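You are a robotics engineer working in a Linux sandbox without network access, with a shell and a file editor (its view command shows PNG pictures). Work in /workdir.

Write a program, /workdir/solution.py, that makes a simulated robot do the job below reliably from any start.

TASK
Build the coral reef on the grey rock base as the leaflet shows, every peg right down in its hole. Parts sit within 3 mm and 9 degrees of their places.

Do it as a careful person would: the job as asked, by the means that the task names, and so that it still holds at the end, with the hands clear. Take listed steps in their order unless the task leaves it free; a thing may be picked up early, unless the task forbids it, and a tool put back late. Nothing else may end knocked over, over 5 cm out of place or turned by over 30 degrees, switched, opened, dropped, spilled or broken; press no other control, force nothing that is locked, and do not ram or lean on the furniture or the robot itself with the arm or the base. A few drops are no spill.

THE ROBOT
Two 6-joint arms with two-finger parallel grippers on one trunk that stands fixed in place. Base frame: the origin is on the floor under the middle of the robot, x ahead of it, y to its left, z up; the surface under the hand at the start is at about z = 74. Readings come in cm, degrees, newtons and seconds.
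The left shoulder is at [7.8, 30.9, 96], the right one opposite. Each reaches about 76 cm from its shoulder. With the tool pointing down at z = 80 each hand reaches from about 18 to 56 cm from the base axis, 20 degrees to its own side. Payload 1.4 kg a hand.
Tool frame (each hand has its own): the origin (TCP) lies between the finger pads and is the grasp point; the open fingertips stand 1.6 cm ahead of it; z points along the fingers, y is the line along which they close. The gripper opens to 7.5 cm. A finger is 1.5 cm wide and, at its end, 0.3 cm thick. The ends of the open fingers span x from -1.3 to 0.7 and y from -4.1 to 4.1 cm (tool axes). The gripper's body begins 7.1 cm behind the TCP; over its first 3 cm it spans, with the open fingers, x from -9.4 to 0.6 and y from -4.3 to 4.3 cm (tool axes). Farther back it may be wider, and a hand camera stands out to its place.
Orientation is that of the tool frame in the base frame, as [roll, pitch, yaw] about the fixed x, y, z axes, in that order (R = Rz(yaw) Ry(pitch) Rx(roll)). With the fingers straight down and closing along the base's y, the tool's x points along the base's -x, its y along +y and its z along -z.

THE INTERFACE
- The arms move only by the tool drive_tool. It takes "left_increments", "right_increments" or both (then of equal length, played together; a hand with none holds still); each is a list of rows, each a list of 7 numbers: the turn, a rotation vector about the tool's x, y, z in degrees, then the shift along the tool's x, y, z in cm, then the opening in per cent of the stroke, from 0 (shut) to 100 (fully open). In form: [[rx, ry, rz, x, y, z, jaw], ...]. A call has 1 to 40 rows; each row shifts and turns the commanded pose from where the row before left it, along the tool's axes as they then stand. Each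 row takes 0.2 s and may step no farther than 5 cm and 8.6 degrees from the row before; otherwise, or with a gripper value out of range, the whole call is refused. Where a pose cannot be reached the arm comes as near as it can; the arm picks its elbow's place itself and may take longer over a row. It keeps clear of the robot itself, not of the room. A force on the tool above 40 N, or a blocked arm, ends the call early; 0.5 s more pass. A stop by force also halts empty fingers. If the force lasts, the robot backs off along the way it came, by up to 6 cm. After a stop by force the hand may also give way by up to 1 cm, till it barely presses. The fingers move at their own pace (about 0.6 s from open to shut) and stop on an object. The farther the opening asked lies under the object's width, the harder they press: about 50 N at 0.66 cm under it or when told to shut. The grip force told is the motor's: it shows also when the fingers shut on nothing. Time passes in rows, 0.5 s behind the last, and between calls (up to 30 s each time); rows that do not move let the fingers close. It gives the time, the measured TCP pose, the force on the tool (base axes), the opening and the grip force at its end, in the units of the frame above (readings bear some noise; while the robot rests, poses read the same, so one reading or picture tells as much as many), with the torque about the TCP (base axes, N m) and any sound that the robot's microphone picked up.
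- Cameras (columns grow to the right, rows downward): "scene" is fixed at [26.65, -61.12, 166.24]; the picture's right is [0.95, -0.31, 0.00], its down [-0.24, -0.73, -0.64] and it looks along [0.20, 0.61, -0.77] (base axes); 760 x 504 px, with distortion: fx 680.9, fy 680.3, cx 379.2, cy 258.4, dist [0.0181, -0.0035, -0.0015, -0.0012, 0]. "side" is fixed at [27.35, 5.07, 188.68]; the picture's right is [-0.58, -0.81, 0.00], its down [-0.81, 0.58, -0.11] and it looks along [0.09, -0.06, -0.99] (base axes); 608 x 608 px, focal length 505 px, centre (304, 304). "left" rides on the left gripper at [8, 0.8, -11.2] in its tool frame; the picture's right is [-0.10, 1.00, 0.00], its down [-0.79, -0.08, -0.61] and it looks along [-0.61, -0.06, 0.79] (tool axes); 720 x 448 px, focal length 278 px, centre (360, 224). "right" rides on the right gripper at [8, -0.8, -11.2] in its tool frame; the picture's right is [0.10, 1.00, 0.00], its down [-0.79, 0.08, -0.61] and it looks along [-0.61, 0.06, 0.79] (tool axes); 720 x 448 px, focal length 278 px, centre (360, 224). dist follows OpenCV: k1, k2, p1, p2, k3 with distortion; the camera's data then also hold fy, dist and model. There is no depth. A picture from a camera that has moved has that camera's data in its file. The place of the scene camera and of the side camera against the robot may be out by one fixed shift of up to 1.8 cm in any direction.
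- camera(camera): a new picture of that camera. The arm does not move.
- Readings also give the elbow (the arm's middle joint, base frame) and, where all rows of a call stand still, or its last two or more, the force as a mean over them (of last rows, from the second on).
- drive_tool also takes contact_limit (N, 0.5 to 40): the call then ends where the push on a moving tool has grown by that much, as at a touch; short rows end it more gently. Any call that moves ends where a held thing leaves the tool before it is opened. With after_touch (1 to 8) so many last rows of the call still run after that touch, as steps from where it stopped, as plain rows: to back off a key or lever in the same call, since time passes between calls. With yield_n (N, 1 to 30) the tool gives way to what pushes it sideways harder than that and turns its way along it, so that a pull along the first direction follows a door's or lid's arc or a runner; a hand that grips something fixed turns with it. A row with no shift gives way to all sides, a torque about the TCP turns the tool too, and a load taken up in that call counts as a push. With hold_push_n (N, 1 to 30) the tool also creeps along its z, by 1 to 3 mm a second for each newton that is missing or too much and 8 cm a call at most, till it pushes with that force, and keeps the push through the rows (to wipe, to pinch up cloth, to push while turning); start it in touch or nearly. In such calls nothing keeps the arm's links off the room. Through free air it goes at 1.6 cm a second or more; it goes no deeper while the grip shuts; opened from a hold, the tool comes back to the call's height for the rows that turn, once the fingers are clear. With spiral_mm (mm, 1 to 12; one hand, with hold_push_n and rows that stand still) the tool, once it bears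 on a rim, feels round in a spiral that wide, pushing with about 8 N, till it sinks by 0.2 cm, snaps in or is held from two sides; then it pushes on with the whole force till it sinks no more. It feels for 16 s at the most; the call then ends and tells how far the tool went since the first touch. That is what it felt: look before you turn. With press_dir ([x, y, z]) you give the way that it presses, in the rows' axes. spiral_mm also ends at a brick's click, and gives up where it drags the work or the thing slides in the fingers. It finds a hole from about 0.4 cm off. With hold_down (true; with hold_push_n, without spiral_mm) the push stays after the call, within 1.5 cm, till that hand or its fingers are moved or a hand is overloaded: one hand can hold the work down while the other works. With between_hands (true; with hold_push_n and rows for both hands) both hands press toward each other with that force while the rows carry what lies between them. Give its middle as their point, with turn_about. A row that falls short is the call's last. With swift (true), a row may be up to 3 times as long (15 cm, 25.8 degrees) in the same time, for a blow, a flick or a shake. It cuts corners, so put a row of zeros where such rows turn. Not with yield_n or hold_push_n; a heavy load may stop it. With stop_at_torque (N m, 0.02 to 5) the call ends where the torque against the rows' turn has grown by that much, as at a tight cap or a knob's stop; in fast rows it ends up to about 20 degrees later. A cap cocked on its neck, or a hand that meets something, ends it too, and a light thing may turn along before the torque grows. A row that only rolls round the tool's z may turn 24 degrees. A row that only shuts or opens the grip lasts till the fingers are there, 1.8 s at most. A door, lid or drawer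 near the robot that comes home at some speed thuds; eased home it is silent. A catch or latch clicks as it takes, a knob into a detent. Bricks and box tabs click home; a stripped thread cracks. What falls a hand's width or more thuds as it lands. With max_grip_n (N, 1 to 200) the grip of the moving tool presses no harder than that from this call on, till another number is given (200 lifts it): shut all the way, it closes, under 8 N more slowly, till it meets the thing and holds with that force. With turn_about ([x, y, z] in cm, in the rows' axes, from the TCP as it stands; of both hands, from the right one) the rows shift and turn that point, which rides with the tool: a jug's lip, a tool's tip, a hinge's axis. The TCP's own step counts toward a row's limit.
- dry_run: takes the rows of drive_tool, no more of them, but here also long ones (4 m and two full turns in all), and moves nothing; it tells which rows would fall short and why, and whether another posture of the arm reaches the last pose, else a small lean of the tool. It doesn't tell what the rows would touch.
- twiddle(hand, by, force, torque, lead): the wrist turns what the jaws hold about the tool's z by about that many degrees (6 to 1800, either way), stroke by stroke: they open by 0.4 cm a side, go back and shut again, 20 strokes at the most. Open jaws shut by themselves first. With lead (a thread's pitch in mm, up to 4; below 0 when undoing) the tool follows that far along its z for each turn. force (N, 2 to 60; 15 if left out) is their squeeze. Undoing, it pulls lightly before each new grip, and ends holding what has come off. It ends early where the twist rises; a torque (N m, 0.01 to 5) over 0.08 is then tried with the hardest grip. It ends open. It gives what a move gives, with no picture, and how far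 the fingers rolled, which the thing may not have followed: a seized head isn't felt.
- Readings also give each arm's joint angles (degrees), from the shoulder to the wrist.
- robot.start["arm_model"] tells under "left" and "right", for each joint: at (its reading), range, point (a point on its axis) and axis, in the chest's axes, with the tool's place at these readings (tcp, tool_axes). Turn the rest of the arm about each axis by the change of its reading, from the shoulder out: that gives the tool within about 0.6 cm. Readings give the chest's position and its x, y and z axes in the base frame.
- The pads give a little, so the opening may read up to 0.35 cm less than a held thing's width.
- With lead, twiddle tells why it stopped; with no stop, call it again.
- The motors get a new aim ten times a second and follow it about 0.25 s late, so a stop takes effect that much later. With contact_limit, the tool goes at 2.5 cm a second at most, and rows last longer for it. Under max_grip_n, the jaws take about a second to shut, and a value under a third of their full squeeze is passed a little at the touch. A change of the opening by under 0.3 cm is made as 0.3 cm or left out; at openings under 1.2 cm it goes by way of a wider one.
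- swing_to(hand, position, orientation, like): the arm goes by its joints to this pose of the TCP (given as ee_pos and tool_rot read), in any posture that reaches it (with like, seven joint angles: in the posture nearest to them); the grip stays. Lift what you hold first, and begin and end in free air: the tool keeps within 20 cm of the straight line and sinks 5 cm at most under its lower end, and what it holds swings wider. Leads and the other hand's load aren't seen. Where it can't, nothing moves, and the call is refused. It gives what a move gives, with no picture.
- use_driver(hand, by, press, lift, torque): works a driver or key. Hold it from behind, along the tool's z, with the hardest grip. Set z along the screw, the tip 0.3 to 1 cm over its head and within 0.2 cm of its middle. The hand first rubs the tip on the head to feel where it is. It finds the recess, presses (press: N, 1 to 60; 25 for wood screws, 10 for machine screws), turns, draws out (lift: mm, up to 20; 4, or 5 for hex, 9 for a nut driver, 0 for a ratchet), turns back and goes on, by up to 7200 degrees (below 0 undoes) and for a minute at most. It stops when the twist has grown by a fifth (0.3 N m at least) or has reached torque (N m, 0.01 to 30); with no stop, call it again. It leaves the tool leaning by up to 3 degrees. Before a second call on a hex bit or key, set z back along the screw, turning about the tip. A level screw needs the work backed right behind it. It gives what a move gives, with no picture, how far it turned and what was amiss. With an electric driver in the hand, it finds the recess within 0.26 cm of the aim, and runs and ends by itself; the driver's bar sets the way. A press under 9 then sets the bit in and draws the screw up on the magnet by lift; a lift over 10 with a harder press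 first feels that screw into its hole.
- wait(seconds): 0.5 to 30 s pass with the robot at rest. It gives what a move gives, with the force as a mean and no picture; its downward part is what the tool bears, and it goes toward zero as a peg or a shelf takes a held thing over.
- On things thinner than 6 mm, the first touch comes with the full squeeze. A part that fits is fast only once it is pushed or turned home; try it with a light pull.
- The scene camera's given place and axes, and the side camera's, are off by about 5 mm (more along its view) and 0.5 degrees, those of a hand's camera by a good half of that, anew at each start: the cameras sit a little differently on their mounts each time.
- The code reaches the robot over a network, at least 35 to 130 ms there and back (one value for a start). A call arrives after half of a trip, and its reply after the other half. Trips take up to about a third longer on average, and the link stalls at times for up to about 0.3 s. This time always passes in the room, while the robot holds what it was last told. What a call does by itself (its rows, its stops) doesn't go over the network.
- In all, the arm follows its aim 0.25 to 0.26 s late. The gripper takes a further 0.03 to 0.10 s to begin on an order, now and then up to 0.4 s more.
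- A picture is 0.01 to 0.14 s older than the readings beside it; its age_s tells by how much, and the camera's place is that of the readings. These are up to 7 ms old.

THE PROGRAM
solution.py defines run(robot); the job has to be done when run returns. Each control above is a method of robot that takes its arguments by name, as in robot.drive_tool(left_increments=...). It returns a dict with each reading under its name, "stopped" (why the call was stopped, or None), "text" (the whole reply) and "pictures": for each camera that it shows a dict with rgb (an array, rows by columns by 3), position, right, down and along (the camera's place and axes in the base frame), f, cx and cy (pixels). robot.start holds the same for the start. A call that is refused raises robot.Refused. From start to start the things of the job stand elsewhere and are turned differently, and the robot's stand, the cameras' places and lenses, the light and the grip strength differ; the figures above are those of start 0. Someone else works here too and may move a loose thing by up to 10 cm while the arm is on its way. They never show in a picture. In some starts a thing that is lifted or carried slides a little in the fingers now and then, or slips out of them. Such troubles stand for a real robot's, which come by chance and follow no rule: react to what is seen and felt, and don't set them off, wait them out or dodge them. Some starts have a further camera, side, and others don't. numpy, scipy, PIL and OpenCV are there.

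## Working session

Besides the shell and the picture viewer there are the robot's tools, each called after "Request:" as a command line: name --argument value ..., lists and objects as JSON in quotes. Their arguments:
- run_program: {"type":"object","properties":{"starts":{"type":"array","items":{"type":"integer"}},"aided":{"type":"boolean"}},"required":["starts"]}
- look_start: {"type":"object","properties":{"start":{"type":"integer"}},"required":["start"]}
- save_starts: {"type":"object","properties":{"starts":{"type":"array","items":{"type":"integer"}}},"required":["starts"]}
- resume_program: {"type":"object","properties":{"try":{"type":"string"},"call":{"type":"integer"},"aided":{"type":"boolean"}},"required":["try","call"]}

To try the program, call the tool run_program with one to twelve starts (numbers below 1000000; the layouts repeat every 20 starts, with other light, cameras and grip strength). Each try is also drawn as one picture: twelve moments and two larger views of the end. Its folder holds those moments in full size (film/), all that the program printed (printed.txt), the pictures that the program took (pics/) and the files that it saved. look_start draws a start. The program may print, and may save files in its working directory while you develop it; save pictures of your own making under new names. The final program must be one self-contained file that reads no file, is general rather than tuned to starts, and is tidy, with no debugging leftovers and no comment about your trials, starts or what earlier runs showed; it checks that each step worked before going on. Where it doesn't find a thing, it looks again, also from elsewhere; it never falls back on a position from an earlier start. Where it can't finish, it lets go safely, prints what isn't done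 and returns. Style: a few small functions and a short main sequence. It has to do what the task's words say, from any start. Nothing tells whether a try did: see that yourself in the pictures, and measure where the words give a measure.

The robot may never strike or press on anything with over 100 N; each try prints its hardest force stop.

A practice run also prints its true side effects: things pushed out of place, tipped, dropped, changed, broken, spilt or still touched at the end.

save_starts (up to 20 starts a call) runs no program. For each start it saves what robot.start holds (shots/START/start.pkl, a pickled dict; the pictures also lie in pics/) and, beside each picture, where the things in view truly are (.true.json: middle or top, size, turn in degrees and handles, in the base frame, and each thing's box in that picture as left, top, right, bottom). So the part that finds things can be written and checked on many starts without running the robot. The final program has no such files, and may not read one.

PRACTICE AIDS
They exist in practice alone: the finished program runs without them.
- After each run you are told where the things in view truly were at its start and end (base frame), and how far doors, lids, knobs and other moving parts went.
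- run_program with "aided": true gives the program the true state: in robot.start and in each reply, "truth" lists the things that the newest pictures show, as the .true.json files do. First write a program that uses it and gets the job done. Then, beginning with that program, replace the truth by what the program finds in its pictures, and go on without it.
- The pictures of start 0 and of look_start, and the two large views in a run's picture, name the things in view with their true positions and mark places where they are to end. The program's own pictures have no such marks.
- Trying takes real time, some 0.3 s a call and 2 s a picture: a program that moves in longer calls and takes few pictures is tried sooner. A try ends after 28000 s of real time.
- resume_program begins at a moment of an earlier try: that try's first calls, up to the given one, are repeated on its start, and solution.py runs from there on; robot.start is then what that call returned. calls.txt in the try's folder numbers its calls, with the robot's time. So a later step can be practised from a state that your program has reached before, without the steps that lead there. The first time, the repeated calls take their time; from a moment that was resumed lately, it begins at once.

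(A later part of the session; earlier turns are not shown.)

```bash
cd /workdir && cat src/c_kit.py src/d_arm.py
```

```text
# ---------------------------------------------------------------- the kit
# Board and base have their origin under the base's middle, with x towards the leaflet and z from the floor.
# A part has its origin where its peg begins.

BOARD_TOP, RACK_TOP, BASE_TOP = 75.2, 76.6, 78.0
PILLAR, LEDGE, PEG, COLLAR, CHAMFER = 4.2, 2.2, 1.2, 1.3, 0.1
HOLES = {"round": [0.73] * 16, "square": [0.63] * 4, "triangle": [0.52] * 3, "hexagon": [0.70] * 6,
         "slot": [0.425, 0.95] * 2}
LEDGE_HOLES = [("hexagon", 6.0), ("slot", 0.0), ("hexagon", -6.0)]
DARK, RACK_WOOD, ANY_CHANGE = np.full(3, 1 / 3), np.array([-2.5, 1.0, 1.5]), np.zeros(3)

# kind: peg, height, half depth, half width, height of the fingertips' grip, headings of the hand that suit it
ANY, EDGEWISE = range(-90, 91, 15), (-105, -90, -75, 75, 90, 105)
KINDS = {
    "cup coral": ("triangle", 3.2, 1.4, 1.4, 1.1, ANY),
    "rock pillar": ("square", PILLAR, 1.8, 1.8, 1.5, ANY),
    "tube sponge": ("round", 6.0, 1.7, 1.8, 1.1, ANY),
    "rock ledge": ("round", LEDGE, 2.2, 8.4, 0.7, (-90, 90)),
    "sea fan": ("slot", 6.2, 0.6, 2.6, 1.2, EDGEWISE),
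    "staghorn coral": ("hexagon", 6.2, 1.2, 1.9, 1.2, EDGEWISE),
    "sea urchin": ("hexagon", 3.4, 1.9, 1.9, 1.3, ANY),
    "brain coral": ("square", 3.9, 1.9, 1.9, 1.5, ANY),
    "plate coral": ("slot", 4.0, 1.8, 1.9, 1.3, ANY),
    "sea anemone": ("triangle", 3.7, 1.8, 1.8, 1.3, ANY),
}
# In the leaflet's order: kind, seat in the racks (x, y, turn), place on the base (x, y, height over it)
LEAFLET = [
    ("cup coral", (3.7, 27.5, 30), (3.2, 0, 0)),
    ("rock pillar", (3.7, 20.5, 15), (3.2, 5.5, 0)),
    ("rock pillar", (3.7, -20.5, -30), (3.2, -5.5, 0)),
    ("tube sponge", (3.7, 34.5, -15), (2.4, 11.8, 0)),
    ("tube sponge", (3.7, -34.5, 0), (2.4, -11.8, 0)),
    ("rock ledge", (14.2, 0, 0), (3.2, 0, PILLAR)),
    ("sea fan", (-4.8, -27.5, 10), (3.2, 0, PILLAR + LEDGE)),
    ("staghorn coral", (-4.8, 27.5, 25), (3.2, 6.0, PILLAR + LEDGE)),
    ("staghorn coral", (3.7, -27.5, 15), (3.2, -6.0, PILLAR + LEDGE)),
    ("sea urchin", (-4.8, 34.5, -20), (-4.5, 3.1, 0)),
    ("brain coral", (-4.8, 20.5, 0), (-3.8, 9.3, 0)),
    ("sea anemone", (-4.8, -20.5, -25), (-4.5, -3.1, 0)),
    ("plate coral", (-4.8, -34.5, 20), (-3.8, -9.3, 0)),
]


def polygon(shape, inset=0.0):
    """Corners of a hole's or peg's section, counter-clockwise."""
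    sides = np.array(HOLES[shape]) - inset
    angle = np.pi + 2 * np.pi * np.arange(len(sides)) / len(sides)
    normals = np.c_[np.cos(angle), np.sin(angle)]
    return np.array([np.linalg.solve(normals[[i - 1, i]], sides[[i - 1, i]]) for i in range(len(sides))])


def rim(shape, height, mix, inset=0.0):
    corners = np.c_[polygon(shape, inset), np.full(len(HOLES[shape]), height)]
    return np.vstack([line(a, b, unit(np.cross(b - a, UP)), mix, max(1, 20 // len(corners)))
                      for a, b in zip(corners, np.roll(corners, -1, 0))])


def hole_edges(shape, place, eye):
    """The dark opening ends at the chamfer's lower edge, or at its upper edge where that hides it."""
    edges = moved(place, rim(shape, -CHAMFER, DARK))
    up, outward = place[:3, 2], edges[:, 3:6]
    hidden = ((eye - edges[:, :3]) * (up - outward)).sum(1) < 0
    edges[hidden, :3] += CHAMFER * (outward[hidden] + up)
    return edges


def prism_edges(corners, low, high, eye, spacing=0.14):
    """The lower edges of an upright prism that face the eye, and the two upright edges that bound it."""
    corners = np.c_[corners, np.full(len(corners), low)]
    sides = np.roll(corners, -1, 0) - corners
    facing = (np.cross(sides, UP) * (eye - corners)).sum(1) > 0
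    edges = [line(start, start + side, -UP, ANY_CHANGE, int(np.linalg.norm(side) / spacing))
             for start, side in zip(corners[facing], sides[facing])]
    edges += [line(start, start + (high - low) * UP, unit(start * (1, 1, 0)), ANY_CHANGE, int((high - low) / spacing))
              for start in corners[facing != np.roll(facing, 1)]]
    return np.vstack([np.zeros((0, 12)), *edges])


def rack_edges(place, length, eye):
    edges = []
    for outward, half, other, count in (((1, 0, 0), 2.1, length / 2, 16), ((0, 1, 0), length / 2, 2.1, 4)):
        for normal in (np.array(outward), -np.array(outward)):
            facing = (carry(inverse(place), eye) - half * normal) @ normal > 0
            middle, span = half * normal + UP * (BOARD_TOP if facing else RACK_TOP), other * np.cross(UP, normal)
            edges.append(line(middle - span, middle + span, normal, RACK_WOOD, count))
    return moved(place, np.vstack(edges))


def unhidden(edges, view, balls):
    """Those points of an outline that the view shows and that no ball (x, y, z, radius) covers."""
    edges = edges[view.shows(edges[:, :3])]
    if not len(balls) or not len(edges):
        return edges
    sight, to_ball = edges[:, :3] - view.pose[:3, 3], balls[:, :3] - view.pose[:3, 3]
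    along = np.clip(sight @ to_ball.T / (sight ** 2).sum(1)[:, None], 0, 1)
    return edges[(np.linalg.norm(along[..., None] * sight[:, None] - to_ball, axis=2) > balls[:, 3]).all(1)]


class Part:
    def __init__(self, kind, seat, goal):
        self.kind = kind
        self.peg, self.height, self.depth, self.width, self.grip_height, self.headings = KINDS[kind]
        self.seat, self.goal = flat(*seat[:2], RACK_TOP, seat[2]), flat(*goal[:2], BASE_TOP + goal[2])
        self.state = "rack"
        self.pegs = [flat(0, 5.5), flat(0, -5.5)] if kind == "rock ledge" else [np.eye(4)]
        self.sockets = {"rock ledge": [(shape, flat(0, y, LEDGE)) for shape, y in LEDGE_HOLES],
                        "rock pillar": [("round", flat(0, 0, PILLAR))]}.get(kind, [])
        if kind == "rock ledge":
            self.shape = np.array([(x, y, 0.95, 1.15) for x in (-1.1, 0, 1.1) for y in np.linspace(-7.2, 7.2, 13)])
        elif kind == "rock pillar":
            self.shape = np.array([(0, 0, z, 1.75) for z in (0.8, 1.6, 2.3)] + [
                (x, y, 3.4, 0.7) for x, y in polygon("hexagon", -0.15)])
        else:
            spare, radius = self.width - self.depth, self.depth
            self.shape = np.array([(0, 0, 0.3, COLLAR)] + [
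                (0, y * min(1, z / 4), z, radius) for z in np.arange(self.height - 0.7 * radius, 1.2, -0.6 * radius)
                for y in np.linspace(-spare, spare, 1 + 2 * int(spare / radius + 0.6))[:None if spare > 0.5 else 1]])

    def balls(self, place):
        return np.c_[carry(place, self.shape[:, :3]), self.shape[:, 3]]

    def edges(self, place, eye):
        """The outlines of the part's collar, of its holes, and of its pegs where they stand out below it."""
        rock = bool(self.sockets)
        edges = [hole_edges(shape, place @ socket, eye) for shape, socket in self.sockets
                 if unit(carry(inverse(place @ socket), eye))[2] > 0.12]
        for peg in self.pegs:
            local = carry(inverse(place @ peg), eye)
            stem = prism_edges(polygon(self.peg, 0.03), 0.09 - PEG, 0, local)
            passing = stem[:, :3] - stem[:, [2]] * (local - stem[:, :3]) / np.maximum(local[2] - stem[:, [2]], 0.1)
            edges.append(moved(place @ peg, stem[np.linalg.norm(passing, axis=1) > (self.depth if rock else COLLAR) + 0.1]))
        if not rock:
            edges.append(moved(place, prism_edges(polygon("round", -0.55), 0.12, 0.8, local)))
        return np.vstack(edges)

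    def grasp(self, heading, tilt, side):
        """The tool's pose on the part, and how wide the fingers open for it."""
        axes = tool_axes(heading, tilt, side)
        width = 2 * np.hypot(max(self.depth, COLLAR) * axes[0, 1], min(self.width, 2.6) * axes[1, 1])
        return pose(self.grip_height * UP - axes[:, 2], axes), width + 1.8


class Kit:
    """Where the board, the base and the parts are."""

    def __init__(self, board):
        self.board, self.base = board, board.copy()
        self.parts = [Part(*row) for row in LEAFLET]

    def standing(self):
        return [(part, self.board @ part.seat if part.state == "rack" else self.base @ part.goal)
                for part in self.parts if part.state in ("rack", "built")]

    def balls(self, without=None):
        return np.vstack([part.balls(place) for part, place in self.standing() if part is not without])

    def floor(self, points):
        on_base = (abs(carry(inverse(self.base), points)[:, :2]) < (8.3, 15.3)).all(1)
        return np.where(on_base, BASE_TOP, RACK_TOP)

    def open_holes(self):
        """Shape and place of every hole that has no peg in it."""
        holes = [(part.peg, self.base @ part.goal) for part in self.parts if part.goal[2, 3] == BASE_TOP]
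        holes += [(part.peg, self.board @ part.seat @ peg) for part in self.parts for peg in part.pegs]
        holes += [(shape, place @ socket) for part, place in self.standing() for shape, socket in part.sockets]
        pegs = np.array([(place @ peg)[:3, 3] for part, place in self.standing() for peg in part.pegs])
        return [hole for hole in holes if np.linalg.norm(pegs - hole[1][:3, 3], axis=1).min() > 1]

    def edges(self, view, balls):
        """The outlines of the racks and the open holes that a view shows between the balls."""
        eye = view.pose[:3, 3]
        edges = [rack_edges(self.board @ flat(x, y), 17.9, eye) for x in (3.7, -4.8) for y in (27.5, -27.5)]
        edges += [hole_edges(shape, place, eye) for shape, place in self.open_holes()
                  if unit(eye - place[:3, 3])[2] > 0.17]
        return unhidden(np.vstack(edges), view, balls)


def dark_spots(view):
    """The darkest hole-sized spots that a picture shows, laid on the level of the base's top."""
    grid = np.mgrid[25:80:0.2, -45:55:0.2, BASE_TOP:BASE_TOP + 1][..., 0].transpose(1, 2, 0)
    level, window = sample(view.log.mean(2), view.pixels(grid)), np.ones((11, 11))
    depth = cv2.GaussianBlur(cv2.morphologyEx(level, cv2.MORPH_BLACKHAT, window), (0, 0), 2)
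    depth *= view.shows(grid.reshape(-1, 3)).reshape(depth.shape)
    peaks = (depth == cv2.dilate(depth, window)) & (depth > 0.25)
    return grid[peaks][np.argsort(-depth[peaks])[:36]]


def find_base(view):
    """The base's pose by the pattern of its holes, with the holes seen and their pixels; None if it doesn't show."""
    holes = np.array([(x, y, BASE_TOP) for _, _, (x, y, height) in LEAFLET if not height])
    spots = dark_spots(view)
    seen, known = spots[:, :2] @ (1, 1j), holes[:, :2] @ (1, 1j)
    one, two = np.nonzero(np.triu(abs(known[:, None] - known) > 10))
    factor = (seen[:, None, None] - seen[:, None]) / (known[one] - known[two])
    first, second, pair = np.nonzero(abs(abs(factor) - 1) < 0.12)
    if not len(pair):
        return None
    laid = seen[first, None] + factor[first, second, pair, None] * (known - known[one[pair], None])
    laid, tree = np.stack([laid.real, laid.imag], -1), cKDTree(spots[:, :2])
    laid = laid[np.minimum(tree.query(laid)[0], 1).sum(1).argmin()]
    for reach in (1.0, 0.8, 0.45):
        miss, nearest = tree.query(laid)
        hit = miss < reach
        laid = holes @ np.linalg.lstsq(holes[hit], spots[nearest[hit], :2], rcond=None)[0]
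    if hit.sum() < 7:
        return None
    factor, middle = np.polyfit(known[hit], seen[nearest[hit]], 1)
    return flat(middle.real, middle.imag, 0, np.angle(factor, deg=True)), holes[hit], view.pixels(spots[nearest[hit]])


# ---------------------------------------------------------------- the arms

JOINTS = [0, 1, 3, 4, 5, 6]
FINGER = np.array([(1.05, 5.32, -4.47), (1.01, 4.23, -1.76), (1.01, 3.74, 0.91),
                   (1.18, 3.57, 1.06), (-0.34, 3.53, 0.65), (-3.74, 3.69, -3.42)])
# What the readings miss: joint offsets, play, sag under the hand's weight, a shift of the whole arm
ERROR_SIZES = np.r_[np.radians([1.0, 1.2, 1.2, 2.2, 1.8, 2.0]), np.radians([0.12, 0.06, 0.06, 0.2, 0.3, 0.3]),
                    np.radians([0, 0.02, 0.03, 0.06, 0.06, 0.05]), 1.5, 1.5, 0.4]


def finger_edges(width=7.5):
    outward = [(0, 1, 0), (0, 1, 0), (1, 0, 1), (0, -1, 0), (0, -1, 0)]
    corners = FINGER - (0, 3.75 - width / 2, 0)
    edges = np.vstack([line(a, b, way, (0.6, 0.4, 0), count)
                       for a, b, way, count in zip(corners, corners[1:], outward, (8, 8, 0, 4, 10))])
    return np.vstack([edges, moved(np.diag([1.0, -1, 1, 1]), edges)])


class Setback(Exception):
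    """A step did not come off."""


class Chain:
    """An arm's joints as the robot describes them."""

    def __init__(self, start, hand):
        model, chest = start["arm_model"][hand], np.array(start["chest position"])
        self.rest, self.limits = (np.radians(model[key])[JOINTS] for key in ("at", "range"))
        self.points, self.axes = np.array(model["point"])[JOINTS] + chest, unit(np.array(model["axis"])[JOINTS])
        self.tool = pose(model["tcp"] + chest, Rotation.from_matrix(np.transpose(model["tool_axes"])).as_matrix())

    def forward(self, angles):
        """The tool's pose, and a point on and the direction of each joint's axis."""
        link, points, axes = np.eye(4), [], []
        for point, axis, spin in zip(self.points, self.axes, turn(self.axes * (angles - self.rest)[:, None])):
            points.append(carry(link, point))
            axes.append(link[:3, :3] @ axis)
            link = link @ pose(point - spin @ point, spin)
        return link @ self.tool, np.array(points), np.array(axes)

    def solve(self, target, angles):
        """Joint angles for a pose, and how far they fall short of it."""
        weights = np.r_[10, 10, 10, 1, 1, 1]
        for _ in range(40):
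            tool, points, axes = self.forward(angles)
            gap = weights * step_to(tool, target)
            if np.linalg.norm(gap) < 0.002:
                break
            rate = np.c_[10 * axes, np.cross(axes, tool[:3, 3] - points)].T
            step = rate.T @ np.linalg.solve(rate @ rate.T + 0.1 * np.eye(6), gap)
            angles = np.clip(angles + step * min(1, 0.25 / abs(step).max()), *self.limits.T)
        return angles, np.linalg.norm(gap)

    def error(self, angles, errors):
        """What takes the tool from where it is read to where it is."""
        tool, points, axes = self.forward(angles)
        lever = (axes * np.cross(carry(tool, (-4.4, 0, -10)) - points, -UP)).sum(1)
        bent = self.forward(angles + errors[:6] + errors[6:12] + errors[12:18] * lever)[0]
        return pose(errors[18:]) @ bent @ inverse(tool)

    def unbend(self, target, angles, errors):
        return inverse(self.error(angles, errors)) @ target


class Arm:
    """One arm with its camera. Poses are true ones: the pictures teach it what its readings miss."""

    def __init__(self, robot, hand):
        self.robot, self.hand, self.side = robot, hand, 1 if hand == "left" else -1
        self.chain = Chain(robot.start, hand)
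        self.errors, self.doubt = np.zeros(21), np.diag(ERROR_SIZES ** 2)
        self.note(robot.start)
        self.jaw, self.seen_at = 100.0, self.angles()
        self.park = pose((33, 42 * self.side, 98), tool_axes(0, 10))
        self.mount = self.told_mount = inverse(self.reading) @ View(robot.start["pictures"][hand]).pose
        self.other = self.part = self.held = None

    def note(self, reply):
        self.reply = reply
        axes = Rotation.from_euler("xyz", self.value("tool_rot"), degrees=True).as_matrix()
        self.reading = pose(self.value("ee_pos"), axes)

    def value(self, name):
        return self.reply[f"{self.hand}_{name}"]

    def angles(self):
        return np.radians(self.value("joint angles"))[JOINTS]

    def tool(self, errors=None):
        return self.chain.error(self.angles(), self.errors if errors is None else errors) @ self.reading

    def find_fingers(self, view):
        """The open fingers in a picture tell how the camera sits on the hand."""
        view.pose = self.mount
        found, _, _, share = fit([view], lambda _, at: moved(at, finger_edges()), np.eye(4), spread(0.3, 0.25))
        if share > 0.6:
            self.mount = inverse(found) @ self.mount
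        return share > 0.6

    def picture(self):
        view = View(self.robot.camera(camera=self.hand)["pictures"][self.hand])
        self.reading, view.pose = view.pose @ inverse(self.told_mount), self.mount
        finger = FINGER - (0, 3.75 - self.value("grip_width") / 2, 0)
        finger = np.vstack([finger, (-5.5, finger[-1, 1], -7), (1, finger[0, 1] + 1, -7)])
        body = [(1, -6, -6), (1, 6, -6), (-5.5, 6, -6), (-5.5, -6, -6), (1, -6, -10), (1, 6, -10)]
        for points in (finger, finger * (1, -1, 1), body):
            cv2.fillConvexPoly(view.clear, cv2.convexHull(view.pixels(points).astype(np.int32)), 0)
        view.clear = cv2.erode(view.clear, np.ones((9, 9), np.uint8))
        view.pose = self.tool() @ self.mount
        return view

    def locate(self, view, scenery):
        """Corrects the view's and the arm's pose by the outlines that scenery(view) gives."""
        travel = abs(self.angles() - self.seen_at)
        keep = np.r_[np.ones(6), np.exp(-travel / 0.005 - 0.2), np.ones(9)]
        drift = np.r_[np.full(6, travel.sum() * 0.002 ** 2), np.zeros(15)]
        self.errors, self.seen_at = keep * self.errors, self.angles()
        self.doubt = np.outer(keep, keep) * self.doubt + np.diag((1 - keep ** 2) * ERROR_SIZES ** 2 + drift)
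        tool = self.tool()
        rate = np.array([step_to(tool, self.tool(self.errors + 1e-5 * k)) / 1e-5 for k in np.eye(21)]).T
        cover = rate @ self.doubt @ rate.T + spread(0.03, 0.015)
        view.pose = tool @ self.mount
        edges, here = scenery(view), pose(tool[:3, 3])
        edges = moved(inverse(here), edges)
        found, left, hits, share = fit([view], lambda _, at: moved(at, edges), here, cover)
        if hits < 12 or share < 0.35:
            return False
        view.pose = here @ inverse(found) @ view.pose
        gain = self.doubt @ rate.T @ np.linalg.inv(cover)
        for _ in range(2):
            self.errors = self.errors + gain @ (step_to(tool, view.pose @ inverse(self.mount)) - step_to(tool, self.tool()))
        self.doubt = self.doubt - gain @ (cover - left) @ gain.T
        self.last = dict(hits=hits, share=share, step=step_to(tool, self.tool()), sd=np.sqrt(np.diag(cover)), left=np.sqrt(np.diag(left)), edges=edges, here=here)
        return True

    def anchor(self, view, points, pixels):
        """Learns the errors afresh from known points and where a view shows them."""
        def misses(scaled):
            view.pose = self.tool(scaled * ERROR_SIZES) @ self.mount
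            return np.r_[(view.pixels(points) - pixels).ravel() / 2, scaled]

        best = least_squares(misses, np.zeros(21))
        self.errors, self.seen_at = best.x * ERROR_SIZES, self.angles()
        self.doubt = np.linalg.inv(best.jac.T @ best.jac) * np.outer(ERROR_SIZES, ERROR_SIZES)

    def shift(self, step, pace=3.0, rest=1, **options):
        """Eases the hand on by a step (turn, shift) in base axes, at about pace cm a row."""
        spin, shift = np.reshape(step, (2, 3)) @ self.reading[:3, :3]
        count = int(max(np.linalg.norm(shift), 33 * np.linalg.norm(spin)) / pace) + 1
        done = np.sin(np.linspace(0, np.pi / 2, count + 1)) ** 2
        rows = [[*np.degrees(spin * share), *(share * shift @ turn(spin * before)), self.jaw]
                for before, share in zip(done, np.diff(done))] + [[0, 0, 0, 0, 0, 0, self.jaw]] * rest
        for first in range(0, len(rows), 40):
            increments = {f"{self.hand}_increments": np.array(rows[first:first + 40], float).tolist()}
            self.note(self.robot.drive_tool(**increments, **options))
            if self.reply["stopped"]:
                raise Setback(self.reply["stopped"])

    def move(self, target, **options):
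        angles, _ = self.chain.solve(self.chain.unbend(target, self.angles(), self.errors), self.angles())
        self.shift(step_to(self.reading, self.chain.unbend(target, angles, self.errors)), **options)

    def grip(self, width, force=200):
        self.jaw = float(np.clip(width / 7.5 * 100, 0, 100))
        self.shift(np.zeros(6), rest=2, max_grip_n=force)
```

```bash
cd /workdir && cat src/e_plan.py src/f_work.py dbg.py mk.sh none.py
```

```text
# ---------------------------------------------------------------- choosing grips, viewpoints and ways

def hand_balls(width):
    """The fingers, the body and the camera on its stalk as balls in the tool frame."""
    balls = [(x, side * (width / 2 + radius), z, radius) for side in (-1, 1)
             for z, radius in ((1.3, 0.3), (0.8, 0.3), (0.2, 0.3), (-0.5, 0.35), (-1.2, 0.4), (-2, 0.5), (-3.2, 0.7),
                               (-4.5, 0.9), (-6, 0.9))
             for x in np.linspace(0.7 - radius, -0.5 - 0.75 * (1.3 - z) + radius, 5)]
    balls += [(x, y, -8.6, 1.5) for x in (-0.9, -3.2, -5.6, -7.9) for y in (-4, -2, 0, 2, 4)]
    balls += [(-4.4, 0, z, 3.5) for z in (-12, -16, -20)]
    return np.array(balls + [(x, 0, -12.5, 0.9) for x in (0, 2, 4, 6)] + [(8.6, 0, -12, 2.0)])


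def placed(matrix, balls):
    return np.c_[carry(matrix, balls[:, :3]), balls[:, 3]]


def arm_balls(arm, tool=None, angles=None):
    joints = arm.chain.forward(arm.angles() if angles is None else angles)[1]
    links = np.vstack([np.linspace(a, b, 5) for a, b in zip(joints[1:4], joints[2:5])])
    hand = placed(arm.tool() if tool is None else tool, hand_balls(arm.value("grip_width")))
    return np.vstack([hand, np.c_[links, np.full(len(links), 4.5)]])


def gap_between(balls, others):
    return (cdist(balls[:, :3], others[:, :3]) - balls[:, 3:] - others[:, 3]).min()


def clearance(kit, balls, without=None, floor_too=slice(None)):
    """The narrowest gap between some balls and the parts and the floor around."""
    over_floor = balls[:, 2] - balls[:, 3] - kit.floor(balls[:, :3])
    return min(gap_between(balls, kit.balls(without)), over_floor[floor_too].min())


def comfort(arm, poses):
    """How many degrees the joints stay clear of their stops and the elbow of being straight, and their last angles."""
    worst, angles = np.inf, np.radians([0, 30, 80, 40, 90, 0])
    for target in poses:
        angles, short = arm.chain.solve(arm.chain.unbend(target, angles, arm.errors), angles)
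        room = np.degrees([*(angles - arm.chain.limits[:, 0]), *(arm.chain.limits[:, 1] - angles)])
        worst = min(worst, room.min(), room[2] - 22, np.inf if short < 0.02 else -99)
        if worst < 0:
            break
    return worst, angles


def outlook(kit, camera, foot, balls):
    """A mark from 0 to 1 for what a camera sees of the kit and of a part's foot."""
    view = Sight(camera)
    return min(len(kit.edges(view, balls)), 100) / 200 + len(unhidden(foot, view, balls)) / len(foot) / 2


def grips(arms, kit, part, start, end):
    """Ways to take a part from one pose to another as (mark, arm, grasp, opening), the best first."""
    ways, others, foot = [], kit.balls(part), rim("round", 0, DARK, -0.6)
    for heading in part.headings:
        for tilt in range(10, 46, 5):
            for side in range(-18, 19, 3) if len(part.pegs) > 1 else [0]:
                grasp, opening = part.grasp(heading, tilt, side)
                hand = hand_balls(opening)
                gap = min(clearance(kit, placed(at @ grasp, hand), part, hand[:, 2] < -3) for at in (start, end))
                if gap > 0.3:
                    askew = np.degrees(np.arccos(min(1, abs(grasp[0, 1])))) if len(part.pegs) > 1 else 0
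                    mark = 2 * min(gap, 1.5) - ((tilt - 25) / 15) ** 2 - askew
                    ways += [(mark - abs(heading + 30 * arm.side) / 60, arm, grasp, opening, (heading, tilt, side, gap, askew))
                             for arm in arms]
    found = []
    for mark, arm, grasp, opening, info in sorted(ways, key=lambda way: -way[0]):
        if found and mark + 7 < max(way[0] for way in found):
            break
        room, _ = comfort(arm, [raised(at @ grasp, height) for at in (start, end) for height in (0, 8)])
        if room > 8:
            seen = sum(outlook(kit, at @ grasp @ arm.mount, moved(at, foot), others) for at in (start, end))
            found.append((mark + 3 * min(room / 25, 1) + 2 * seen, arm, grasp, opening, (*info, room, seen)))
    return sorted(found, key=lambda way: -way[0])


def viewpoints(arm, busy, kit, place):
    """Poses from which an arm sees, from the side, the foot of what the busy arm holds; the best first."""
    point, busy_balls = place[:3, 3], arm_balls(busy)
    sight = unit((point - (busy.tool() @ busy.mount)[:3, 3]) * (1, 1, 0))
    foot = moved(place, np.vstack([rim("round", z, DARK, -0.6) for z in (0.2, -0.8)]))
    balls, ways = np.vstack([kit.balls(), busy_balls]), []
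    for bearing, far, high, aside, tilt in product(range(-105, 106, 15), (24, 27, 31), (9, 13), (-35, 35), (22, 36)):
        towards = turn(np.radians(bearing) * UP)[:, 0]
        tool = pose(axes=tool_axes(bearing + aside, tilt))
        tool[:3, 3] = point - far * towards + high * UP - (tool @ arm.mount)[:3, 3]
        hand = placed(tool, hand_balls(7.5))
        if (gap := min(clearance(kit, hand) - 2.5, gap_between(hand, busy_balls) - 4)) > 0:
            mark = min(gap, 3) / 3 + 3 * min(abs(np.cross(sight, towards)[2]), 0.9) - far / 8 - high / 10
            ways.append((mark, tool, (bearing, far, high, aside, tilt, gap)))
    found = []
    for mark, tool, info in sorted(ways, key=lambda way: -way[0]):
        if found and mark + 6 < max(way[0] for way in found) + 0.5:
            break
        room, angles = comfort(arm, [tool])
        if room > 8 and gap_between(arm_balls(arm, tool, angles), busy_balls) > 3:
            seen = outlook(kit, tool @ arm.mount, foot, balls)
            found.append((mark + 6 * seen, tool, (*info, room, seen)))
    return sorted(found, key=lambda way: -way[0])


def travel(arm, kit, target):
    """Takes the hand and its load to a pose: up, across above everything on the way, and down."""
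    start, balls = arm.tool(), hand_balls(max(arm.value("grip_width"), arm.jaw * 0.075))
    if np.linalg.norm(step_to(start, target) * (10, 10, 10, 1, 1, 1)) < 1.5:
        return
    if arm.part:
        pegs = [(*carry(arm.held @ peg, (0, 0, -0.5)), 0.9) for peg in arm.part.pegs]
        balls = np.vstack([balls, arm.part.balls(arm.held), pegs])
    for level in np.arange(min(start[2, 3], target[2, 3]), 110):
        first, last = (raised(end, max(0, level - end[2, 3])) for end in (start, target))
        way = [nudged(first, share * step_to(first, last)) for share in np.linspace(0, 1, 16)]
        if min(clearance(kit, placed(tool, balls)) for tool in way) > 1.8:
            break
    stops = [stop for stop, end in ((first, start), (last, target)) if stop[2, 3] > end[2, 3] + 0.3]
    for stop in stops + [target]:
        arm.move(stop, rest=2 if stop is target else 1)


# ---------------------------------------------------------------- the work

def look(arm, kit):
    """Takes a picture with an arm's camera and corrects the arm's pose by it."""
    view = arm.picture()
    loads = [each.part.balls(each.tool() @ each.held) for each in (arm, arm.other) if each.part]
    balls = np.vstack([kit.balls(), arm_balls(arm.other), *loads])
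    view.located = arm.locate(view, lambda view: kit.edges(view, balls))
    return view


def search(robot, arms):
    """Pictures to look for the base in: of the fixed cameras, then from hands held over the table."""
    fixed = [name for name in ("side", "scene") if name in robot.start["pictures"]]
    yield from (View(robot.start["pictures"][name]) for name in fixed)
    for arm in arms:
        arm.move(arm.park)
    yield from (View(robot.camera(camera=name)["pictures"][name]) for name in fixed)
    for arm in arms:
        for y in (15, 30):
            arm.move(pose((44, y * arm.side, 98), tool_axes(0, 12)), rest=2)
            yield arm.picture()
        arm.move(arm.park)


def find_kit(robot, arms):
    for view in search(robot, arms):
        if found := find_base(view):
            return Kit(found[0])
    raise Setback("the rock base is nowhere to be seen")


def get_bearings(arm, kit):
    """Shows an arm the base, so that it learns how far off its readings are."""
    travel(arm.other, kit, arm.other.park)
    for x, y, z, heading, tilt in ((-6, 15, 92, 18, 22), (-6, 20, 94, 25, 25), (-9, 12, 92, 10, 22), (-4, 22, 92, 35, 22)):
        travel(arm, kit, kit.base @ pose((x, y * arm.side, z), tool_axes(-heading * arm.side, tilt)))
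        view = arm.picture()
        if found := find_base(view):
            arm.anchor(view, carry(kit.base, found[1]), found[2])
            if look(arm, kit).located:
                return
    raise Setback(f"the {arm.hand} hand's camera does not find the base")


def follow(arm, target, heights):
    """Leads the tool through these heights over a pose, making up for what the soft joints fall short."""
    for height in heights:
        arm.shift(step_to(arm.tool(), raised(target, height)) * (0.6, 0.6, 0.6, 0.8, 0.8, 0.8), pace=0.5)
        if np.linalg.norm(step_to(arm.tool(), raised(target, height))[3:]) > 1.3:
            raise Setback("the hand is held up")


def settle(arm, target, within, tries=3):
    for _ in range(tries):
        gap = step_to(arm.tool(), target)
        if np.linalg.norm(gap[3:]) < within and np.linalg.norm(gap[:3]) < 0.1 * within:
            return
        arm.shift(0.8 * gap, pace=1.0)


def rise(arm, start, height):
    """Draws the tool straight up from a pose."""
    for _ in range(9):
        gap = step_to(arm.tool(), raised(start, height))
        if gap[5] < 0.3:
            return
        arm.shift(np.r_[0.5 * gap[:5], min(gap[5] + 0.3, 1.2)], pace=0.4, rest=0)
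    raise Setback("the hand does not come up")


def pick(arm, kit, part, grasp, opening):
    seat, ledge = kit.board @ part.seat, len(part.pegs) > 1
    above, arm.jaw = raised(seat @ grasp, part.height + 2), opening / 0.075
    travel(arm, kit, above)
    look(arm, kit)
    settle(arm, above, 0.4)
    follow(arm, seat @ grasp, np.arange(2, part.height + 1.5, 1.8)[::-1])
    look(arm, kit)
    follow(arm, seat @ grasp, (1.2, 0.5, 0.05))
    settle(arm, seat @ grasp, 0.14)
    arm.grip(0, force=12 if ledge else 200)
    if ledge:
        arm.grip(0, force=12)
    if not 2.1 < arm.value("grip_width") < opening - 1.1:
        raise Setback("the fingers did not close on the part")
    look(arm, kit)
    start = arm.tool()
    arm.part, arm.held, part.state = part, inverse(start) @ seat, "held"
    if ledge:
        rise(arm, start, 1)
        rise(arm, start, 1.7)
        arm.grip(0, force=25)
    rise(arm, start, 3.5 if ledge else 2)
    if ledge:
        arm.grip(0)
        arm.grip(0)
        across, middle = arm.held[:3, 0], carry(arm.held, (0, 0, 1.2))
        twist = np.cross(across, (0, np.sign(across[1]), 0))
        arm.held = pose(middle) @ pose(axes=turn(twist)) @ pose(-middle) @ arm.held
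    view = look(arm, kit)
    if ledge:
        measure(arm, [view], spread(4, 0.4))


def measure(arm, views, cover):
    """Finds how the part lies in the hand."""
    fingers = placed(arm.tool(), hand_balls(arm.value("grip_width")))[:90]

    def holes(view, at):
        edges = [hole_edges(shape, at @ socket, view.pose[:3, 3]) for shape, socket in arm.part.sockets]
        return unhidden(np.vstack(edges), view, fingers)

    found, _, _, share = fit(views, holes, arm.tool() @ arm.held, cover)
    if share > 0.6:
        arm.held = inverse(arm.tool()) @ found


def insert(arm, target):
    """Pushes the pegs down until they sink no more, eases off, and tells how high the part then stands."""
    heights = []
    for _ in range(18):
        gap = step_to(arm.tool(), target)
        heights.append(-gap[5])
        patience = 6 if 0.3 < heights[-1] < PEG - 0.15 else 4
        if heights[-1] < -0.8 or len(heights) >= patience and heights[-patience] - heights[-1] < 0.15:
            break
        arm.shift(np.r_[0, 0, 0, 0.6 * gap[3:5] * (heights[-1] > 0.8), -0.3], pace=0.3)
    arm.shift(np.r_[0, 0, 0, 0.6 * UP], pace=0.3)
    return heights[-1]


def place(arm, kit, part, opening):
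    goal = kit.base @ part.goal
    travel(arm, kit, raised(goal, 4) @ inverse(arm.held))
    for _ in range(3):
        views = [look(arm, kit)]
        for _, tool, _ in viewpoints(arm.other, arm, kit, arm.tool() @ arm.held)[:1]:
            travel(arm.other, kit, tool)
            views.append(look(arm.other, kit))
        if len(part.pegs) > 1:
            measure(arm, views, spread(2, 0.4))
        target = goal @ inverse(arm.held)
        settle(arm, raised(target, 3.6), 0.6)
        follow(arm, target, (3.0, 2.4, 1.9))
        look(arm, kit)
        follow(arm, target, (1.65, 1.4))
        if insert(arm, target) < 0.35:
            break
        rise(arm, target, 4)
    else:
        raise Setback("the peg does not go into its hole")
    arm.grip(opening)
    arm.part, part.state = None, "built"
    look(arm, kit)
    rise(arm, arm.tool(), 2)
    arm.shift(np.r_[0, 0, 0, part.height * UP], pace=1.5)


def build(arms, kit, part):
    for attempt in range(3):
        _, arm, grasp, opening, _ = grips(arms, kit, part, kit.board @ part.seat, kit.base @ part.goal)[0]
        try:
            travel(arm.other, kit, arm.other.park)
            pick(arm, kit, part, raised(grasp, 0.2 * attempt), opening)
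            place(arm, kit, part, opening)
            return
        except Setback as why:
            print(f"{part.kind}: {why}")
            arm.grip(opening)
            arm.part = None
            arm.shift(np.r_[0, 0, 0, (part.height + 2) * UP], pace=1.5)
            if part.state != "rack":
                part.state = "lost"
                return


def run(robot):
    arms = left, right = Arm(robot, "left"), Arm(robot, "right")
    left.other, right.other = right, left
    for arm in arms:
        arm.find_fingers(View(robot.start["pictures"][arm.hand]))
    kit = find_kit(robot, arms)
    for arm in (right, left):
        get_bearings(arm, kit)
    for part in kit.parts:
        build(arms, kit, part)
    for arm in arms:
        travel(arm, kit, arm.park)
    print("not built:", [part.kind for part in kit.parts if part.state != "built"])


import pickle,time,sys,builtins,traceback
np.set_printoptions(precision=2,suppress=True,linewidth=220)
OUT=open('out.txt','w')
def dp(*a): builtins.print(*a,file=OUT,flush=True)
def print(*a): dp('PRINT',*a);builtins.print(*a)
LOG=[];TRUTH=[None];KIT=[None];CALLS=[0]
def deg(s): return np.r_[np.degrees(s[:3]),s[3:]]
class Spy:
    def __init__(s,robot): s.r=robot;s.start=robot.start;s.Refused=robot.Refused
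    def __getattr__(s,n):
        f=getattr(s.r,n)
        def g(**k):
            r=f(**k);CALLS[0]+=1
            if r.get('truth') and n=='camera': TRUTH[0]=r['truth']
            if r.get('stopped'): dp('  STOP',CALLS[0],n,r['stopped'])
            odd=[l for l in r.get('text','').split('\n') if not(':' in l and l.split(':')[0].startswith(('time','left_','right_','chest','left j','right j')))]
            if odd and n!='camera': dp('  TEXT',CALLS[0],str(odd)[:300])
            if n=='camera' and k['camera'] in('scene','side'): LOG.append(dict(tag=k['camera'],pic=r['pictures'][k['camera']],truth=r.get('truth')))
            return r
        return g
def truth(part,est):
    c=[t for t in TRUTH[0] or [] if t['name']==part.kind];b=[t for t in TRUTH[0] or [] if t['name']=='rock base']
    if b: KIT.append(flat(*b[0]['centre'][:2],0,b[0]['yaw']+90))
    if not c or len(KIT)<2: return ''
    est=KIT[-1]@inverse(KIT[0].base)@est
    mid=carry(est,[0,0,(part.height-1.2)/2])
    t=min(c,key=lambda t:np.linalg.norm(np.array(t['centre'])-mid))
    return f"true-est {np.array(t['centre'])-mid} yaw {t['yaw']+90-np.degrees(np.arctan2(est[1,0],est[0,0])):.1f} tilt {t['tilt']} (est {np.degrees(np.arccos(min(1,est[2,2]))):.1f})"
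def wrap(name,after=None,before=None):
    f=globals()[name]
    def g(*a,**k):
        if before: before(*a,**k)
        r=f(*a,**k)
        if after: after(r,*a,**k)
        return r
    globals()[name]=g
def _look(view,arm,kit,*_):
    KIT[0]=kit;z=getattr(arm,'last',dict(hits=0,share=0,step=np.zeros(6)));tag=sys._getframe(2).f_code.co_name;a=arm.other;h=arm if arm.part else a
    dp('   look',len(LOG),'c',CALLS[0],tag,arm.hand[0],view.located,z['hits'],'%.2f'%z['share'],'innov',deg(z['step']),'w',arm.value('grip_width'),truth(h.part,h.tool()@h.held) if h.part else '')
    ix=lambda p:kit.parts.index(p) if p else None
    LOG.append(dict(tag=tag,hand=arm.hand,rgb=view.rgb,pose=view.pose.copy(),clear=np.packbits(view.clear),focal=view.focal,centre=view.centre,tool=arm.tool(),read=arm.reading,mount=arm.mount,q=arm.angles(),width=arm.value('grip_width'),force=arm.value('force'),time=arm.reply['time'],errors=arm.errors,
        held=arm.held,part=ix(arm.part),states=[p.state for p in kit.parts],board=kit.board.copy(),base=kit.base.copy(),truth=TRUTH[0],others=[(a.hand,a.tool(),a.held,ix(a.part),arm_balls(a),a.value('grip_width'))],call=CALLS[0]))
wrap('look',_look)
def state(tag,arm,ref): dp('  ',tag,CALLS[0],'F',arm.value('force'),'w',arm.value('grip_width'),'off',deg(step_to(ref,arm.tool())))
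wrap('settle',lambda r,arm,t,*a,**k:state('settle',arm,t))
wrap('insert',lambda r,arm,t,*a,**k:state('down %.2f'%r,arm,t),lambda arm,t,*a,**k:state('hover',arm,t))
wrap('grips',lambda r,arms,kit,part,*a,**k:dp(part.kind,'call',CALLS[0],*([r[0][1].hand,np.array(r[0][-1])] if r else [])))
wrap('find_base',lambda r,v:dp('find_base',r and (len(r[1]),r[0][:2,3],np.degrees(np.arctan2(r[0][1,0],r[0][0,0])))))
H0=[0]
wrap('measure',lambda r,arm,*a,**k:dp('   measure',r,deg(step_to(arm.tool()@H0[0],arm.tool()@arm.held)),truth(arm.part,arm.tool()@arm.held)),lambda arm,*a,**k:H0.__setitem__(0,arm.held))
_run=run
def run(robot):
    try: _run(Spy(robot))
    except BaseException: dp(traceback.format_exc());raise
    finally: pickle.dump(LOG,open('log.pkl','wb'))
cat src/[a-z]_*.py dbg.py $1 > solution.py
```

```bash
cd /workdir && cat off.py t20.py hand.py show.py t17.py; ls runs | tr '\n' ' '; nproc
```

```text
import glob
exec(''.join(open(f).read() for f in sorted(glob.glob('src/[a-z]_*.py'))))
import pickle,time,types
from mont import mont
np.set_printoptions(precision=2,suppress=True,linewidth=220)
def deg(s): return np.r_[np.degrees(s[:3]),s[3:]]
def draw(v,edges,k=1,box=None):
    x0,y0,x1,y1=box or (0,0,v.rgb.shape[1],v.rgb.shape[0])
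    im=cv2.resize(np.ascontiguousarray(v.rgb[y0:y1,x0:x1,::-1]),None,fx=k,fy=k,interpolation=cv2.INTER_CUBIC)
    for p in v.pixels(edges[:,:3]): cv2.circle(im,tuple(((p+.5-[x0,y0])*k*4).astype(int).tolist()),4,(0,255,0),-1,shift=2)
    return np.ascontiguousarray(im[::-1,::-1])
def load(run):
    d=sorted(glob.glob(f'runs/{run}*'))[-1];return pickle.load(open(d+'/log.pkl','rb'))
def mkview(l):
    if 'view' in l: pic=l['view']
    else: pic=pickle.load(open('shots/13/start.pkl','rb'))['pictures'][l['hand']]
    v=View({**pic,'rgb':l['rgb']});v.pose=l['pose'].copy();v.clear=l['clear'] if l['clear'].ndim==2 else np.unpackbits(l['clear']).reshape(l['rgb'].shape[:2])
    if 'focal' in l: v.focal,v.centre=l['focal'],l['centre']
    return v
def crop(v,P,half=4.5,n=300):
    eye=v.pose[:3,3];z=unit(P-eye);x=unit(np.cross(z,UP));y=np.cross(z,x)
    g=np.linspace(-half,half,n);pts=P+g[None,:,None]*x+g[:,None,None]*y
    return cv2.remap(v.rgb[:,:,::-1].copy(),v.pixels(pts).astype(np.float32),None,cv2.INTER_CUBIC)
__name__='x';exec(open('t19.py').read())
W=[]
for run in sorted(glob.glob('runs/009_*')+glob.glob('runs/011_*')):
    run=run[5:]
    L=pickle.load(open(f'runs/{run}/log.pkl','rb'))
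    for i,l in enumerate(L[:-1]):
        if not(l.get('part') is not None and L[i+1].get('hand') not in(None,l['hand']) and l['tag'] in('over','place') and L[i+1]['tag'] in('obs','place')):continue
        o=L[i+1];p=parts[l['part']];at=l['tool']@l['held']
        f,left,hits,share,vs,fn=meas(l,o,at,spread(4,.25));s=deg(step_to(at,f));tip=np.linalg.norm((carry(f,(0,0,-1.2))-carry(at,(0,0,-1.2)))[:2])
        W.append((tip,np.linalg.norm(s[:2]),run,i,p.kind,s,hits,share,terr(l,p,f) if l['truth'] else '',(vs,fn,f) if tip>.17 or np.linalg.norm(s[:2])>4.3 or (run=='011_start123' and i==6) else None))
        if p.kind=='rock ledge' and l['truth']:print(run,s,terr(l,p,f))
print(len(W),np.percentile([w[0] for w in W],[50,90,99]))
o=[]
for w in sorted([w for w in W if w[-1]],key=lambda w:-w[0]):
    print('%.2f %.1f'%w[:2],*w[2:7],'%.2f'%w[7],w[8]);vs,fn,f=w[-1]
    for v in vs:
        c=v.pixels(carry(f,(0,0,.3))).astype(int);h=int(278*2.6/np.linalg.norm(v.pose[:3,3]-f[:3,3]));im=draw(v,fn(v,f),220/(2*h),(max(0,c[0]-h),max(0,c[1]-h),c[0]+h,c[1]+h));cv2.putText(im,f'{w[2][9:]} {w[3]}',(2,14),0,.5,(0,255,255),1);o.append(im)
mont(o[:32],8,'v/a.png')
# hand.py run idx... : crops round the held part with its predicted collar
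exec(open('off.py').read())
import sys
parts=Kit(np.eye(4)).parts;o=[]
for spec in sys.argv[2:]:
    run,idx=spec.split(':');L=load(run)
    for i in map(int,idx.split(',')):
        l=L[i];v=mkview(l)
        if l['part'] is not None: p,at=parts[l['part']],l['tool']@l['held']
        elif l['others'][0][3] is not None: p,at=parts[l['others'][0][3]],l['others'][0][1]@l['others'][0][2]
        elif l['tag']=='pick': p=parts[l['states'].index('rack')];at=l['board']@p.seat
        else: p=parts[max(k for k,s in enumerate(l['states']) if s=='built')];at=l['base']@p.goal
        P=carry(at,(0,0,1.5));half=4.2 if len(p.pegs)<2 else 9;n=300;im=crop(v,P,half,n)
        eye=v.pose[:3,3];z=unit(P-eye);x=unit(np.cross(z,UP));y=np.cross(z,x)
        for q in np.vstack([carry(at@g,rim('round',0,DARK,-.57)[:,:3]) for g in p.pegs]):
            d=q-eye;d=d/(d@z)*np.linalg.norm(P-eye);cv2.circle(im,(int((d@x/half+1)*n/2),int((d@y/half+1)*n/2)),1,(0,255,0),-1)
        cv2.putText(im,f"{run[9:]} {i} {l['tag']} {l['hand'][0]} t{l['time']:.0f}",(4,16),0,.5,(0,255,255),1);o.append(im)
mont(o,int(sys.argv[1]),'v/a.png')
import sys,pickle,glob,cv2,numpy as np
from mont import mont
# show.py run cols zoom x0,y0,x1,y1 idx...
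d=sorted(glob.glob(f'runs/{sys.argv[1]}*'))[-1];L=pickle.load(open(d+'/log.pkl','rb'))
k=float(sys.argv[3]);x0,y0,x1,y1=map(int,sys.argv[4].split(','));o=[]
for i in sys.argv[5:]:
    l=L[int(i)];im=cv2.resize(np.ascontiguousarray(l['rgb'][::-1,::-1,::-1][y0:y1,x0:x1]),None,fx=k,fy=k,interpolation=cv2.INTER_CUBIC)
    cv2.putText(im,f"{i} {l['tag']} {l['hand'][0]}",(4,16),0,.55,(0,255,255),1);o.append(im)
mont(o,int(sys.argv[2]),'v/a.png')
exec(open('off.py').read())
st=pickle.load(open('shots/13/start.pkl','rb'));rb=types.SimpleNamespace(start=st)
L=load('011_start123');l=[x for x in L if x['hand']=='right'][-1];ll=[x for x in L if x['hand']=='left'][-1]
R=Arm(rb,'right');R.errors=l['errors'];Lf=Arm(rb,'left');Lf.errors=ll['errors'];kit=Kit(l['base'])
for p,s in zip(kit.parts,L[-1]['states']):p.state=s
p=kit.parts[8];print(np.degrees(R.chain.limits).T,np.degrees(R.errors[:6]),R.errors[18:])
for arm,hs in((R,(60,68,75,82,90)),(Lf,(-60,-75,-90))):
  for h in hs:
    for t in(25,35,45,50,55):
        g,op=p.grasp(h,t,0);hand=hand_balls(op);row=''
        gaps=[clearance(kit, placed(at @ g, hand), p, hand[:, 2] < -3) for at in (kit.board@p.seat,kit.base@p.goal)]
        for at in(kit.board@p.seat,kit.base@p.goal):
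            for z in(0,8):
                r,a=comfort(arm,[raised(at@g,z)]);row+=f' {r:4.0f}'
            row+=str(np.degrees(a).round())
        print(arm.hand[0],h,t,np.round(gaps,1),row)
002_start1 003_start13 004_start13 005_start13 006_start13 007_start13 008_start13 008_start2 008_start5 009_start0 009_start1 009_start10 009_start11 009_start12 009_start14 009_start3 009_start4 009_start6 009_start7 009_start8 009_start9 010_start13 011_start1002 011_start123 011_start15 011_start16 011_start17 011_start18 011_start19 011_start249 011_start4365 011_start523454 011_start70007 011_start88811 2
```

```bash
cd /workdir && ls runs/011_*15* && cat runs/011_*_15/out.txt 2>/dev/null | cut -c1-190 | head -120
```

```text
calls.txt
film
film.png
log.pkl
out.txt
pics
printed.txt
solution.py
```

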